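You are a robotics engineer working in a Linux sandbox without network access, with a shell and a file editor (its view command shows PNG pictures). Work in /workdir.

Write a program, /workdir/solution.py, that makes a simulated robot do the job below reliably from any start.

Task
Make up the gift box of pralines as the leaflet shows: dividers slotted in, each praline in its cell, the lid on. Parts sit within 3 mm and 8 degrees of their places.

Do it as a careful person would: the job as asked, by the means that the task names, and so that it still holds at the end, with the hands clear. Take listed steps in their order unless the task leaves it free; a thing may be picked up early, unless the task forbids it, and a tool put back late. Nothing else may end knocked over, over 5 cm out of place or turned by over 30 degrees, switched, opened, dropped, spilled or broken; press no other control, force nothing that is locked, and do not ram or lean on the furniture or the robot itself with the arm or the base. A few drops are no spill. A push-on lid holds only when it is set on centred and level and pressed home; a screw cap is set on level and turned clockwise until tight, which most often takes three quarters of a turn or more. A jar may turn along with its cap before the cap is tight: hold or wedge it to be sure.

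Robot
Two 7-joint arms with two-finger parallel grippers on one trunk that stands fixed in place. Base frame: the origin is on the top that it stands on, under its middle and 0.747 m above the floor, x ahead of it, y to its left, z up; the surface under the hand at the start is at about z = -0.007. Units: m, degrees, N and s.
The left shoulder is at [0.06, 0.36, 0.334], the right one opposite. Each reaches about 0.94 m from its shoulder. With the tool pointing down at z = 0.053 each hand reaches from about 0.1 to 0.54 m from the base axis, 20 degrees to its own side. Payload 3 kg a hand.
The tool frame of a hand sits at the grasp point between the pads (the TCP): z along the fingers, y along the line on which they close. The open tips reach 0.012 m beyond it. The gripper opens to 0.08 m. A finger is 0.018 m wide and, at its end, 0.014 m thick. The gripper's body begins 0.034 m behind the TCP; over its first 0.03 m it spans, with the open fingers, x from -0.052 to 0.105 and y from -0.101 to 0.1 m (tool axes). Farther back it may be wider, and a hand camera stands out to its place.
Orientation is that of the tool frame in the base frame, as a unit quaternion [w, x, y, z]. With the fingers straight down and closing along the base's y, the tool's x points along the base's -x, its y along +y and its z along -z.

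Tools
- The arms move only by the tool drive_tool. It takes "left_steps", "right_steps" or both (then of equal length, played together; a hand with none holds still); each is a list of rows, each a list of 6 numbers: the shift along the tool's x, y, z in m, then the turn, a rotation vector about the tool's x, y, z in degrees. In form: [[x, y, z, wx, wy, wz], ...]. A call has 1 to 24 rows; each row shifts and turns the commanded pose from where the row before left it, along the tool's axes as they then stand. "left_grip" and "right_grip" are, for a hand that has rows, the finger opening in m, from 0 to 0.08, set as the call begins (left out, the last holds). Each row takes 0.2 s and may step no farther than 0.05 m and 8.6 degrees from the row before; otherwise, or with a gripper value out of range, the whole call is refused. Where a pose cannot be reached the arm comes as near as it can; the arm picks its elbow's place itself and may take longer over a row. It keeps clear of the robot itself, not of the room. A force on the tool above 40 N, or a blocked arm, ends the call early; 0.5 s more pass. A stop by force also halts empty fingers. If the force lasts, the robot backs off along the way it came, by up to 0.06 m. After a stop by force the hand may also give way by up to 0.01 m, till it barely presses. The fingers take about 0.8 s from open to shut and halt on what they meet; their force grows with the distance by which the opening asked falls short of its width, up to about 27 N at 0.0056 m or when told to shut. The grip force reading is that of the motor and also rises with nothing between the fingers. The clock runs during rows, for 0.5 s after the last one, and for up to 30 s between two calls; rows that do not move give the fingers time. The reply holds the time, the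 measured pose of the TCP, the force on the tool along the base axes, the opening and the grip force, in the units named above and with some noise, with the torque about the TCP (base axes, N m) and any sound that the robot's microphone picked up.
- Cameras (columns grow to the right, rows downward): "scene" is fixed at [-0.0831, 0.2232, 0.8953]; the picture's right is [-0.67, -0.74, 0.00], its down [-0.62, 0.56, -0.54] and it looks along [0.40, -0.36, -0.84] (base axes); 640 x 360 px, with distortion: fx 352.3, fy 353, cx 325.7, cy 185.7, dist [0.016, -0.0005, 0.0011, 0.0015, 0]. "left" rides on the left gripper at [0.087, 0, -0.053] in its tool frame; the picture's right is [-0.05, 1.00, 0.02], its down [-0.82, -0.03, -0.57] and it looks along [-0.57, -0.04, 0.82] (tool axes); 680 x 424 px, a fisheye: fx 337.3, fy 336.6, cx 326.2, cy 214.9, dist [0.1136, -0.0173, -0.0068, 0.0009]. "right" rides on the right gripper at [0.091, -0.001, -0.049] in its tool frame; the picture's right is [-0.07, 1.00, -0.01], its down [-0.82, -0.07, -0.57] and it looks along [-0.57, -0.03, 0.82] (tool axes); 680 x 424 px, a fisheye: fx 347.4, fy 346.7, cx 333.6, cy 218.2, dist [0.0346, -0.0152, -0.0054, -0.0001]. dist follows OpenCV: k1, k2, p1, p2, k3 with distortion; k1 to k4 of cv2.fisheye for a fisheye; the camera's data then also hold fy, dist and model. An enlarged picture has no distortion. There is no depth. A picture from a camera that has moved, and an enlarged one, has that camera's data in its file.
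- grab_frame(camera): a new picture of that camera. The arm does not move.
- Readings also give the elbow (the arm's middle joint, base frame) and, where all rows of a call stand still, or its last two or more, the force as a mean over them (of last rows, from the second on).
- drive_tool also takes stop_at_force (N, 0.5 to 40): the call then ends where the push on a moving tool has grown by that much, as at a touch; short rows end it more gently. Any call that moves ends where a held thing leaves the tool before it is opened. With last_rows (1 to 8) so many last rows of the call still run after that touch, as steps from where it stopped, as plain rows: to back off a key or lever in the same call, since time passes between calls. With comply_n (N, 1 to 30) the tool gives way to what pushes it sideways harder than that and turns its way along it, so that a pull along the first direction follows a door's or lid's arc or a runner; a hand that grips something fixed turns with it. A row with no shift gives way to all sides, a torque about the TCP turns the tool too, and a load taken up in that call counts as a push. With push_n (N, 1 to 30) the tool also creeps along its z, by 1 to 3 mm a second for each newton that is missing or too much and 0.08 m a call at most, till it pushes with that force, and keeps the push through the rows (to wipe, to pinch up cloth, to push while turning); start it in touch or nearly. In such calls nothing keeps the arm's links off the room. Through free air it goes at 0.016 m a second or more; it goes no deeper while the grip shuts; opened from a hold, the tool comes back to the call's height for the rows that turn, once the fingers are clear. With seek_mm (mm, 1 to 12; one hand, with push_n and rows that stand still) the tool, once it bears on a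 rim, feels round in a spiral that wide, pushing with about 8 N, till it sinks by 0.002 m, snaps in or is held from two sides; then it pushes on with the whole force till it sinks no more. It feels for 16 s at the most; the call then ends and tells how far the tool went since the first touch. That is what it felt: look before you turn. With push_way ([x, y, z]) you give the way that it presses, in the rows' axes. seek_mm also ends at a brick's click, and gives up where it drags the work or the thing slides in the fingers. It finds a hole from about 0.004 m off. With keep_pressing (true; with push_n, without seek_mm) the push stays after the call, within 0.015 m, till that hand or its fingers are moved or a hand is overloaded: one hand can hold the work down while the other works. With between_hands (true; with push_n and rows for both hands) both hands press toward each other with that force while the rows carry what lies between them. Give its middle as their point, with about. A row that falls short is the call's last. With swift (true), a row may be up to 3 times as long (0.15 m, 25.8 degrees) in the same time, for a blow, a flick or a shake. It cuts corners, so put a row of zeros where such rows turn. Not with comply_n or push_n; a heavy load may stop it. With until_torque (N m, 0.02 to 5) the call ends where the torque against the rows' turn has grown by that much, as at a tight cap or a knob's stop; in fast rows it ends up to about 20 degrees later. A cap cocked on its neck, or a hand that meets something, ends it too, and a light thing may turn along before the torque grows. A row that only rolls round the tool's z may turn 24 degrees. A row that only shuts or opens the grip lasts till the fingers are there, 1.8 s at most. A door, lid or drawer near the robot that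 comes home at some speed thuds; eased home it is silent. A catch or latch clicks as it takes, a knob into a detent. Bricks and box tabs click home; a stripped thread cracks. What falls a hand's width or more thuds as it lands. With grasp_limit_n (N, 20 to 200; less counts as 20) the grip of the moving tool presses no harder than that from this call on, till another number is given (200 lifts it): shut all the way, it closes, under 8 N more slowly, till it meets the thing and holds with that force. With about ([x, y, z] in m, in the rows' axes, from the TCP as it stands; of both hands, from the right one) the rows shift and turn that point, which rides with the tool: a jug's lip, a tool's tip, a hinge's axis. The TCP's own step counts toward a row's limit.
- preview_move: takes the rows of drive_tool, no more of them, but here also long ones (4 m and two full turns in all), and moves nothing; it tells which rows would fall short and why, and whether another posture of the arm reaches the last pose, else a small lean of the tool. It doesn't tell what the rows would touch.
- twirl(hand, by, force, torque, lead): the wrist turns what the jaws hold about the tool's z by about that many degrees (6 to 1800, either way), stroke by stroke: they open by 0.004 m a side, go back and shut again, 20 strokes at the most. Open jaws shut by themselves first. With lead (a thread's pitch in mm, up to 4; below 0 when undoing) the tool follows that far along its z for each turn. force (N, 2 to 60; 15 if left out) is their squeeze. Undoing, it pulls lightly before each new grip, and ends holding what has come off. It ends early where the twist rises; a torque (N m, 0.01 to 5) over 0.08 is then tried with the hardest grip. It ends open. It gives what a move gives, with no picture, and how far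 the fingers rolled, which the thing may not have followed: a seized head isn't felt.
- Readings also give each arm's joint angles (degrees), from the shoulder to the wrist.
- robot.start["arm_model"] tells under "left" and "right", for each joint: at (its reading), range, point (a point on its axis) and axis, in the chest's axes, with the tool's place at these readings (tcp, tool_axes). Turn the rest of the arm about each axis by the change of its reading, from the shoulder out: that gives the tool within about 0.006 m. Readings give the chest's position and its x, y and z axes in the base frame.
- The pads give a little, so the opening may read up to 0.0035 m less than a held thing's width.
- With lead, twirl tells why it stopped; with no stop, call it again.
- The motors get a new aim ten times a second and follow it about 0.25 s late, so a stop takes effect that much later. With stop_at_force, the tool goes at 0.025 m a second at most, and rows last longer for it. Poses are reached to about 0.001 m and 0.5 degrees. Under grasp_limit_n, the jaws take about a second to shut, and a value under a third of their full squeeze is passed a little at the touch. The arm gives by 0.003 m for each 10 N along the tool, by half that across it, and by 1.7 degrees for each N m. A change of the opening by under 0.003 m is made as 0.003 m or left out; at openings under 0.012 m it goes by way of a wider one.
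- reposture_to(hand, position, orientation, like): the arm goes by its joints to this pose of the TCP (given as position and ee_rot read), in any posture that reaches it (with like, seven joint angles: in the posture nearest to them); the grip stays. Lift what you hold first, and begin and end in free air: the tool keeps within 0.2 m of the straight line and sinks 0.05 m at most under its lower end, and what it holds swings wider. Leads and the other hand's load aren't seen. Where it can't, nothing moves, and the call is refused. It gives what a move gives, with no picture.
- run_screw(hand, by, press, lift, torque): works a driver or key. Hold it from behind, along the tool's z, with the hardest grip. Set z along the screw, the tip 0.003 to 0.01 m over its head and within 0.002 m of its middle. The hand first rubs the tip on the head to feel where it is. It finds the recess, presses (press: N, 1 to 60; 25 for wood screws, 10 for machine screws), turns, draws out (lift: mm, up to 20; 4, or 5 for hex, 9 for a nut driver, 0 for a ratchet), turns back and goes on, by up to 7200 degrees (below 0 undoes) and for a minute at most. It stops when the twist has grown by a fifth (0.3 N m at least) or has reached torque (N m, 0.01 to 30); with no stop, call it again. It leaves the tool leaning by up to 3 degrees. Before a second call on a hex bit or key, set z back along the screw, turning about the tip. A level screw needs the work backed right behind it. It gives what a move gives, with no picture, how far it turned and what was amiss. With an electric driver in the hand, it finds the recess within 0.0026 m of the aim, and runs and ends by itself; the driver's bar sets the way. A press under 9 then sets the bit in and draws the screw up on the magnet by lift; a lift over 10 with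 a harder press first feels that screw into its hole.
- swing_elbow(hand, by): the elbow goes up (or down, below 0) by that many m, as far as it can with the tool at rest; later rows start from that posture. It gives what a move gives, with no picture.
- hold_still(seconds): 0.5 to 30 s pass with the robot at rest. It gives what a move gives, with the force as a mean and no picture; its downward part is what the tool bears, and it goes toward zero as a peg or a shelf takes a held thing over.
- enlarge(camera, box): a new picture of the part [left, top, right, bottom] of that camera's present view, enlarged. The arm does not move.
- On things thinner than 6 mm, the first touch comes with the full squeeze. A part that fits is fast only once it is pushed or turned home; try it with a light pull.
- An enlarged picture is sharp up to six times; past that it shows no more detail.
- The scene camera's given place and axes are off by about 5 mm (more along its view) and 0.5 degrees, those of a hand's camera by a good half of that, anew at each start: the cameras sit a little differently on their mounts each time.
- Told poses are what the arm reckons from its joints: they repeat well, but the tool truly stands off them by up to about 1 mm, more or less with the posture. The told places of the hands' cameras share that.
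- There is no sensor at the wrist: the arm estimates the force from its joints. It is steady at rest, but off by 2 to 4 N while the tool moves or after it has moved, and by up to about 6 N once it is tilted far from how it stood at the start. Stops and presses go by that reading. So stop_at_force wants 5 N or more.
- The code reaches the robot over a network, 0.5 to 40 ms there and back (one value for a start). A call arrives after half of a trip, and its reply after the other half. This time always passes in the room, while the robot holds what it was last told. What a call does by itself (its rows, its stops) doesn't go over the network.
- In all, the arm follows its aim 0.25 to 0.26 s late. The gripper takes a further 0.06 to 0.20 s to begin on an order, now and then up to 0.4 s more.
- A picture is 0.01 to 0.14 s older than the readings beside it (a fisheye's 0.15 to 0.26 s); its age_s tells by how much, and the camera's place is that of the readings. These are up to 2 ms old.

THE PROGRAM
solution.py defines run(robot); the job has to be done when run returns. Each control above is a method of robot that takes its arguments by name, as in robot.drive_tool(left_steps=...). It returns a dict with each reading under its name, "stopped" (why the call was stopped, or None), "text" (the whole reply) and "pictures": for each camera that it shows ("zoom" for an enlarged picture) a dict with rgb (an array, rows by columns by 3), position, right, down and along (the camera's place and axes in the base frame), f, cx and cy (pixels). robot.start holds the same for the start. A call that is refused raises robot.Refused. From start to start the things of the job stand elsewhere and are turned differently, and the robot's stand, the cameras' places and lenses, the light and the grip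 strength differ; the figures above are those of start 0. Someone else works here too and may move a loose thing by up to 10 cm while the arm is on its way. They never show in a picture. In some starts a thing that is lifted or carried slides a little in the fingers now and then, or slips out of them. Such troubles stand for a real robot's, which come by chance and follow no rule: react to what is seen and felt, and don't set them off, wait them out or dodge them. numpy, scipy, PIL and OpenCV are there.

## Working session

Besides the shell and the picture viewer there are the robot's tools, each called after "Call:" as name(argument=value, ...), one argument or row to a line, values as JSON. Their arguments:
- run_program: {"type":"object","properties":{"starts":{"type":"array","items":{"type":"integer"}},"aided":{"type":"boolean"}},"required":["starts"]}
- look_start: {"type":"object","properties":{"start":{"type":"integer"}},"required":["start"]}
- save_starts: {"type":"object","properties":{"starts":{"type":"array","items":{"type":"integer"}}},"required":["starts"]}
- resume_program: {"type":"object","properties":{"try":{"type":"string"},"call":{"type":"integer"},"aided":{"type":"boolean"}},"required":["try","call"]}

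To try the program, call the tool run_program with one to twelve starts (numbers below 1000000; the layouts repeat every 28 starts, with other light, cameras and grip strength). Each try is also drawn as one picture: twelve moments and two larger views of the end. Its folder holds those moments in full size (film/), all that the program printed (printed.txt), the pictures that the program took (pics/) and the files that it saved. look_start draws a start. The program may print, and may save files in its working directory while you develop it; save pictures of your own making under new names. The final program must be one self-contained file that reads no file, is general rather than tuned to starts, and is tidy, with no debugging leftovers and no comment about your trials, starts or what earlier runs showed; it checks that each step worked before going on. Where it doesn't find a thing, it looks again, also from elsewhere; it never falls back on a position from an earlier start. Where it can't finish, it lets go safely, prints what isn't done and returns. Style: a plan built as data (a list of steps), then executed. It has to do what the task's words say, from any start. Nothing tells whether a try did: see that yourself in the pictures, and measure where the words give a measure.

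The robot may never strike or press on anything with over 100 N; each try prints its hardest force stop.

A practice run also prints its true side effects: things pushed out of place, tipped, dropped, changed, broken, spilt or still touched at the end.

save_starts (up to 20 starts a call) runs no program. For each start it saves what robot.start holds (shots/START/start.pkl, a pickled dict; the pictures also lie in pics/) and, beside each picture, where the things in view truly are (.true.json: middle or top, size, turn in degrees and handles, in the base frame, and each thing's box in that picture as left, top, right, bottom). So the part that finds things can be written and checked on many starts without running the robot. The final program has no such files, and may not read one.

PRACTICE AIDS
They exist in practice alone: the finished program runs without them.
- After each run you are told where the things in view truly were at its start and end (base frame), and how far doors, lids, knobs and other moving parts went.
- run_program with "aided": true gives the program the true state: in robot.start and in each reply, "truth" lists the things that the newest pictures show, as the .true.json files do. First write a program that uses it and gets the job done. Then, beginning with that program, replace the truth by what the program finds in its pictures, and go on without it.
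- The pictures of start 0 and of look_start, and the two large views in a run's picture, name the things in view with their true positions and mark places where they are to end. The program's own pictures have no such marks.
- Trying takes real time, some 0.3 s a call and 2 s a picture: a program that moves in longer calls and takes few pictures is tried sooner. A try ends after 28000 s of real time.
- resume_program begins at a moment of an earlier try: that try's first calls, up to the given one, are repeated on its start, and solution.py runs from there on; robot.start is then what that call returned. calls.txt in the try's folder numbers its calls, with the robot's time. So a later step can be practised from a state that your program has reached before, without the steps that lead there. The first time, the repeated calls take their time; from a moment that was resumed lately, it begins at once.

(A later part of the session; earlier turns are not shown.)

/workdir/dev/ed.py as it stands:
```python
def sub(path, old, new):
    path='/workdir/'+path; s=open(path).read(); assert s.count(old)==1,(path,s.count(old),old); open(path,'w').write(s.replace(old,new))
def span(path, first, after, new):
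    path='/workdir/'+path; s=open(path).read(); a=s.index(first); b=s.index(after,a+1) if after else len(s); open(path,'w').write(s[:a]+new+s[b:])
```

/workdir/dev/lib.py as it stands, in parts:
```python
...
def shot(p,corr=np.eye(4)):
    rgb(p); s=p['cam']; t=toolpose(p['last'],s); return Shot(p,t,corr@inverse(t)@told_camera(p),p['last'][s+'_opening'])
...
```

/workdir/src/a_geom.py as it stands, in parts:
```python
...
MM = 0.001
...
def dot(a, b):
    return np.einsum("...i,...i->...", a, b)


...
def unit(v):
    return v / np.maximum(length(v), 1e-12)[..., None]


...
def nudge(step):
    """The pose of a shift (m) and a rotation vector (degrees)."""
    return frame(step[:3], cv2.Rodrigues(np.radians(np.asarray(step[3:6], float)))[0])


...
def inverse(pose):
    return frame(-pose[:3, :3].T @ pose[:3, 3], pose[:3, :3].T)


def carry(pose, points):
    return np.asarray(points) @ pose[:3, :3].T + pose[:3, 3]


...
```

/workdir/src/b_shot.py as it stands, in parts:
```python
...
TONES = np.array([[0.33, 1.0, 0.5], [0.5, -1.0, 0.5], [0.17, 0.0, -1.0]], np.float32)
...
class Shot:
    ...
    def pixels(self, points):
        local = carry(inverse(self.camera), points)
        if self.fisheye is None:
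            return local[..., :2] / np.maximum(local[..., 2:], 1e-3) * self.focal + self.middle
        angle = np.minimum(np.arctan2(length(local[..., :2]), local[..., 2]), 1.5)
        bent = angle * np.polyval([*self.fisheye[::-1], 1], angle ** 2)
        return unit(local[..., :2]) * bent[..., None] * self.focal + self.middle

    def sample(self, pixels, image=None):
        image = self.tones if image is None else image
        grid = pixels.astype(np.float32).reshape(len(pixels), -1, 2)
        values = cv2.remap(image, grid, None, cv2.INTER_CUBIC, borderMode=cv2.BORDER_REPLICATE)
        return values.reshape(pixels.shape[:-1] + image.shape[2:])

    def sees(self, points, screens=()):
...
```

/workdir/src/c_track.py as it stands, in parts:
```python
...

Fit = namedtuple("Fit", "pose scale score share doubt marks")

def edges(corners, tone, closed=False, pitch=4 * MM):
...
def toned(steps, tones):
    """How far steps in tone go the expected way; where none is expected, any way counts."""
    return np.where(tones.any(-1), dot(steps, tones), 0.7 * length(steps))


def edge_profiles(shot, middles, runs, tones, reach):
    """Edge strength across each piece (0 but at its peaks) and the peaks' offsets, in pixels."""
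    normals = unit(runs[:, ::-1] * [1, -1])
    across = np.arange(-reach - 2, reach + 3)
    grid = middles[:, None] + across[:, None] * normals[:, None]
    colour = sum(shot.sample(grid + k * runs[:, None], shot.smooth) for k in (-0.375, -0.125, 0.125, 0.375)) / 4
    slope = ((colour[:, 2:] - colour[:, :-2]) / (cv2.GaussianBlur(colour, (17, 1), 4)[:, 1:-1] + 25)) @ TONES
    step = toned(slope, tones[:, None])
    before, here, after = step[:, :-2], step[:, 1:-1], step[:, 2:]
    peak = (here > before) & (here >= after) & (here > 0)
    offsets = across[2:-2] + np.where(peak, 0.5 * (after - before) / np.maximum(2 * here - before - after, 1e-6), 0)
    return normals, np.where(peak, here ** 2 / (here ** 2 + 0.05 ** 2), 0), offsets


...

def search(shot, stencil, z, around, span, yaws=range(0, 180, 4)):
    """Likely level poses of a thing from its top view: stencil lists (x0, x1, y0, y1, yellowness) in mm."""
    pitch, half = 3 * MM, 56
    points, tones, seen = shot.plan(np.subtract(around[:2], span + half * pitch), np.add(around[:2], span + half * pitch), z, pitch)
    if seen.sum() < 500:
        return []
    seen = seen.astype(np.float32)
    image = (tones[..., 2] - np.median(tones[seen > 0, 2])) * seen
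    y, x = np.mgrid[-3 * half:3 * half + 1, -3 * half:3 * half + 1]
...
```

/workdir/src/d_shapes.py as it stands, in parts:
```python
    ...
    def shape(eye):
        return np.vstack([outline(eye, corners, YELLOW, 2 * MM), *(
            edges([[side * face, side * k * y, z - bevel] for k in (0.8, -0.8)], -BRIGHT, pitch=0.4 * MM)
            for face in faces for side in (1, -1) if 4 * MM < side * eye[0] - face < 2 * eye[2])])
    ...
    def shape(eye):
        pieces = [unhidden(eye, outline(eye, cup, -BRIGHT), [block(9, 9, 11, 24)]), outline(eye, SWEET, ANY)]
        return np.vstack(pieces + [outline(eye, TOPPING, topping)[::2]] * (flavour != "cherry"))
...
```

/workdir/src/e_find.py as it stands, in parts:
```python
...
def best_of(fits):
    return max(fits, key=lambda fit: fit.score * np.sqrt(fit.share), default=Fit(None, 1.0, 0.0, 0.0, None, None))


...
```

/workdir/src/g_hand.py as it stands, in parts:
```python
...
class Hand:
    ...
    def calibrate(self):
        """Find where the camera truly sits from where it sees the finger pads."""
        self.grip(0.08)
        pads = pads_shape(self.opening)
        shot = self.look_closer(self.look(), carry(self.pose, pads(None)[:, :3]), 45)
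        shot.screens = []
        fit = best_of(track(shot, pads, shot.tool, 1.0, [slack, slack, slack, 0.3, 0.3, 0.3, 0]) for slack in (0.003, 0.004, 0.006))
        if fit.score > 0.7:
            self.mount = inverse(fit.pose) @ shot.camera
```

```bash
cd /workdir/dev; python - <<'E'
from ed import *
sub('src/c_track.py','Fit = namedtuple("Fit", "pose scale score share doubt marks")','Fit = namedtuple("Fit", "pose scale score share")')
span('src/c_track.py','def edge_profiles','def search(','''class Trace:
    """Pieces of edge as a shot shows them, in pixels, and how they flow as their shape moves."""

    def __init__(self, shot, pieces, placed):
        points, self.shot, self.tones = pieces[:, :3], shot, pieces[:, 6:].astype(np.float32)
        self.middles = shot.pixels(placed(points))
        self.runs = 10 * (shot.pixels(placed(points + 0.1 * pieces[:, 3:6])) - self.middles)
        self.normals = unit(self.runs[:, ::-1] * [1, -1])
        self.flow = 100 * np.stack([shot.pixels(placed(points, 0.01 * e)) - self.middles for e in np.eye(7)], 1)
        self.span = np.sqrt(dot(self.flow, self.flow).sum(1).mean())

    def merits(self, moves, spread):
        """How well each move lays the pieces on edges, in a picture blurred to suit the moves' spread."""
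        some = np.random.default_rng(0).permutation(len(self.middles))[:200]
        width = max(0.8, 0.12 * spread * self.span)
        soft = cv2.GaussianBlur(self.shot.tones, (0, 0), 0.7 * width)
        places = self.middles[some] + np.tensordot(moves, self.flow[some], (1, 1))
        left, right = (cv2.remap(soft, np.float32(places + k * self.normals[some]), None, cv2.INTER_LINEAR, borderMode=cv2.BORDER_REPLICATE)
                       for k in (width, -width))
        step = toned(left - right, self.tones[some])
        return (step / (np.abs(step) + 0.15)).mean(1)

    def profiles(self, reach=10):
        """Across each piece: its flow, the edge strength (0 but at its peaks) and the peaks' offsets."""
        across = np.arange(-reach - 2, reach + 3)
        grid = self.middles[:, None] + across[:, None] * self.normals[:, None]
        colour = sum(self.shot.sample(grid + k * self.runs[:, None], self.shot.smooth) for k in (-0.375, -0.125, 0.125, 0.375)) / 4
        slope = ((colour[:, 2:] - colour[:, :-2]) / (cv2.GaussianBlur(colour, (17, 1), 4)[:, 1:-1] + 25)) @ TONES
        step = toned(slope, self.tones[:, None])
        before, here, after = step[:, :-2], step[:, 1:-1], step[:, 2:]
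        peak = (here > before) & (here >= after) & (here > 0)
        offsets = across[2:-2] + np.where(peak, 0.5 * (after - before) / np.maximum(2 * here - before - after, 1e-6), 0)
        return dot(self.flow, self.normals[:, None]), np.where(peak, here ** 2 / (here ** 2 + 0.05 ** 2), 0), offsets


def likeliest_move(traces):
    """A narrowing random search for the move, in standard deviations, that lays most pieces on edges."""
    dice = np.random.default_rng(0)
    best, spread = np.zeros((1, 7)), 1.3
    while spread * max(trace.span for trace in traces) > 1.5:
        moves = np.vstack([best, best[dice.integers(len(best), size=1200)] + spread * dice.normal(size=(1200, 7))])
        merit = np.mean([trace.merits(moves, spread) for trace in traces], 0) - 0.001 * dot(moves, moves)
        best, spread = moves[np.argsort(-merit)[:25]], 0.62 * spread
    return best[0]


def track(shots, shape, pose, scale, slack, screens=()):
    """Fit a shape near a pose; slack is the doubt in its shift (mm), its turn (degrees) and its scale."""
    slack, move = np.multiply(slack, [MM, MM, MM, 1, 1, 1, 1]), np.zeros(7)

    def placed(points, more=0):
        step = (move + more) * slack
        return carry(pose @ nudge(step), points * scale * (1 + step[6]))

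    for stage in range(3):
        drawn = [shape(carry(inverse(pose @ nudge(move * slack)), shot.eye) / scale) for shot in shots]
        seen = [pieces[shot.sees(placed(pieces[:, :3]), screens)] for shot, pieces in zip(shots, drawn)]
        traces = [Trace(shot, pieces, placed) for shot, pieces in zip(shots, seen) if len(pieces) > 7]
        if not traces:
            return Fit(pose, scale, 0.0, 0.0)
        if stage == 0:
            move = likeliest_move(traces)
            continue
        rates, strength, offsets = map(np.concatenate, zip(*(trace.profiles() for trace in traces)))
        change = np.zeros(7)
        for width in (3.0, 2.5, 2.0, 1.5, 1.2, 1.2)[stage - 1:]:
            support = strength * np.exp(-0.5 * ((offsets - (rates @ change)[:, None]) / width) ** 2)
            weights, found = support.max(1), offsets[np.arange(len(rates)), support.argmax(1)]
            stiffness = rates.T @ (0.3 * weights[:, None] * rates) + np.eye(7)
            change = np.linalg.solve(stiffness, rates.T @ (0.3 * weights * found) - move)
        move = move + change
    return Fit(pose @ nudge(move * slack), scale * (1 + move[6] * slack[6]), weights.mean(), len(rates) / sum(map(len, drawn)))


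''')
import re
for f in ('e_find','g_hand','i_job'):
    p='/workdir/src/%s.py'%f; s=open(p).read()
    def fix(m):
        v=m.group(2).split(', ')
        for i in range(3):
            try: v[i]='%g'%(float(v[i])*1000)
            except ValueError: pass
        return 'track([shot],'+m.group(1)+'['+', '.join(v)+']'
    s=re.sub(r'track\(shot,(.*?)\[((?:[^\[\],]+, ){6}[^\[\],]+)\]',fix,s)
    s=s.replace('Fit(None, 1.0, 0.0, 0.0, None, None)','Fit(None, 1.0, 0.0, 0.0)').replace('(0.003, 0.004, 0.006)','(3, 4, 6)')
    open(p,'w').write(s)
E
cd /workdir; grep -n "track(" src/*.py | cut -c1-190
```

```text
src/c_track.py:99:def track(shots, shape, pose, scale, slack, screens=()):
src/e_find.py:18:    return best_of(track([shot], shape, guess, scale, [4, 4, 4, 0.3, 0.3, 2, 0.02]) for guess in guesses)
src/e_find.py:22:    fits = [track([shot], leaflet_shape, flat(x, y, table, yaw), 1.05, [40, 40, 0, 0, 0, 9, 0.04])
src/e_find.py:25:    return best_of(track([shot], leaflet_shape, fit.pose, fit.scale, [15, 15, 3, 0.3, 0.3, 4, 0.07]) for fit in fits)
src/e_find.py:61:        fit = best_of(track([shot], praline_shape(flavour), flat(x, y, floor), scale, [3, 3, 1, 0, 0, 0, 0.01])
src/g_hand.py:116:        fit = best_of(track([shot], pads, shot.tool, 1.0, [slack, slack, slack, 0.3, 0.3, 0.3, 0]) for slack in (3, 4, 6))
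src/i_job.py:127:                fit = track([shot], box_shape, level(fit.pose), fit.scale, [4, 4, 10, 0.4, 0.4, 1, 0])
src/i_job.py:245:            fit = track([shot], rack_shape(list(self.racked)), self.rack, self.scale, [3, 3, 1, 0.3, 0.3, 1, 0])
src/i_job.py:250:        fit = track([shot], part.kind.shape, part.pose, self.scale, [3, 3, 0.7, 0.3, 0.3, 0 if part.name in FLAVOURS else 1, 0])
src/i_job.py:261:        fit = track([shot], shape, shot.tool @ slide, self.scale, [1, 0.3, 0.7, 0.1, 0.4, 0.2, 0])
src/i_job.py:268:        fit = track([shot], box_shape, self.box, self.scale, [2, 2, 1, 0.3, 0.3, 1, 0], [*self.contents(self.box), screen])
src/i_job.py:338:        track([shot], kind.shape, box @ seat, self.scale, [1, 1, 1, 0.5, 0.5, 0.5, 0], self.contents(box) + [(box, BOX_SIDES * self.scale)] * (step.name != "lid"))
```

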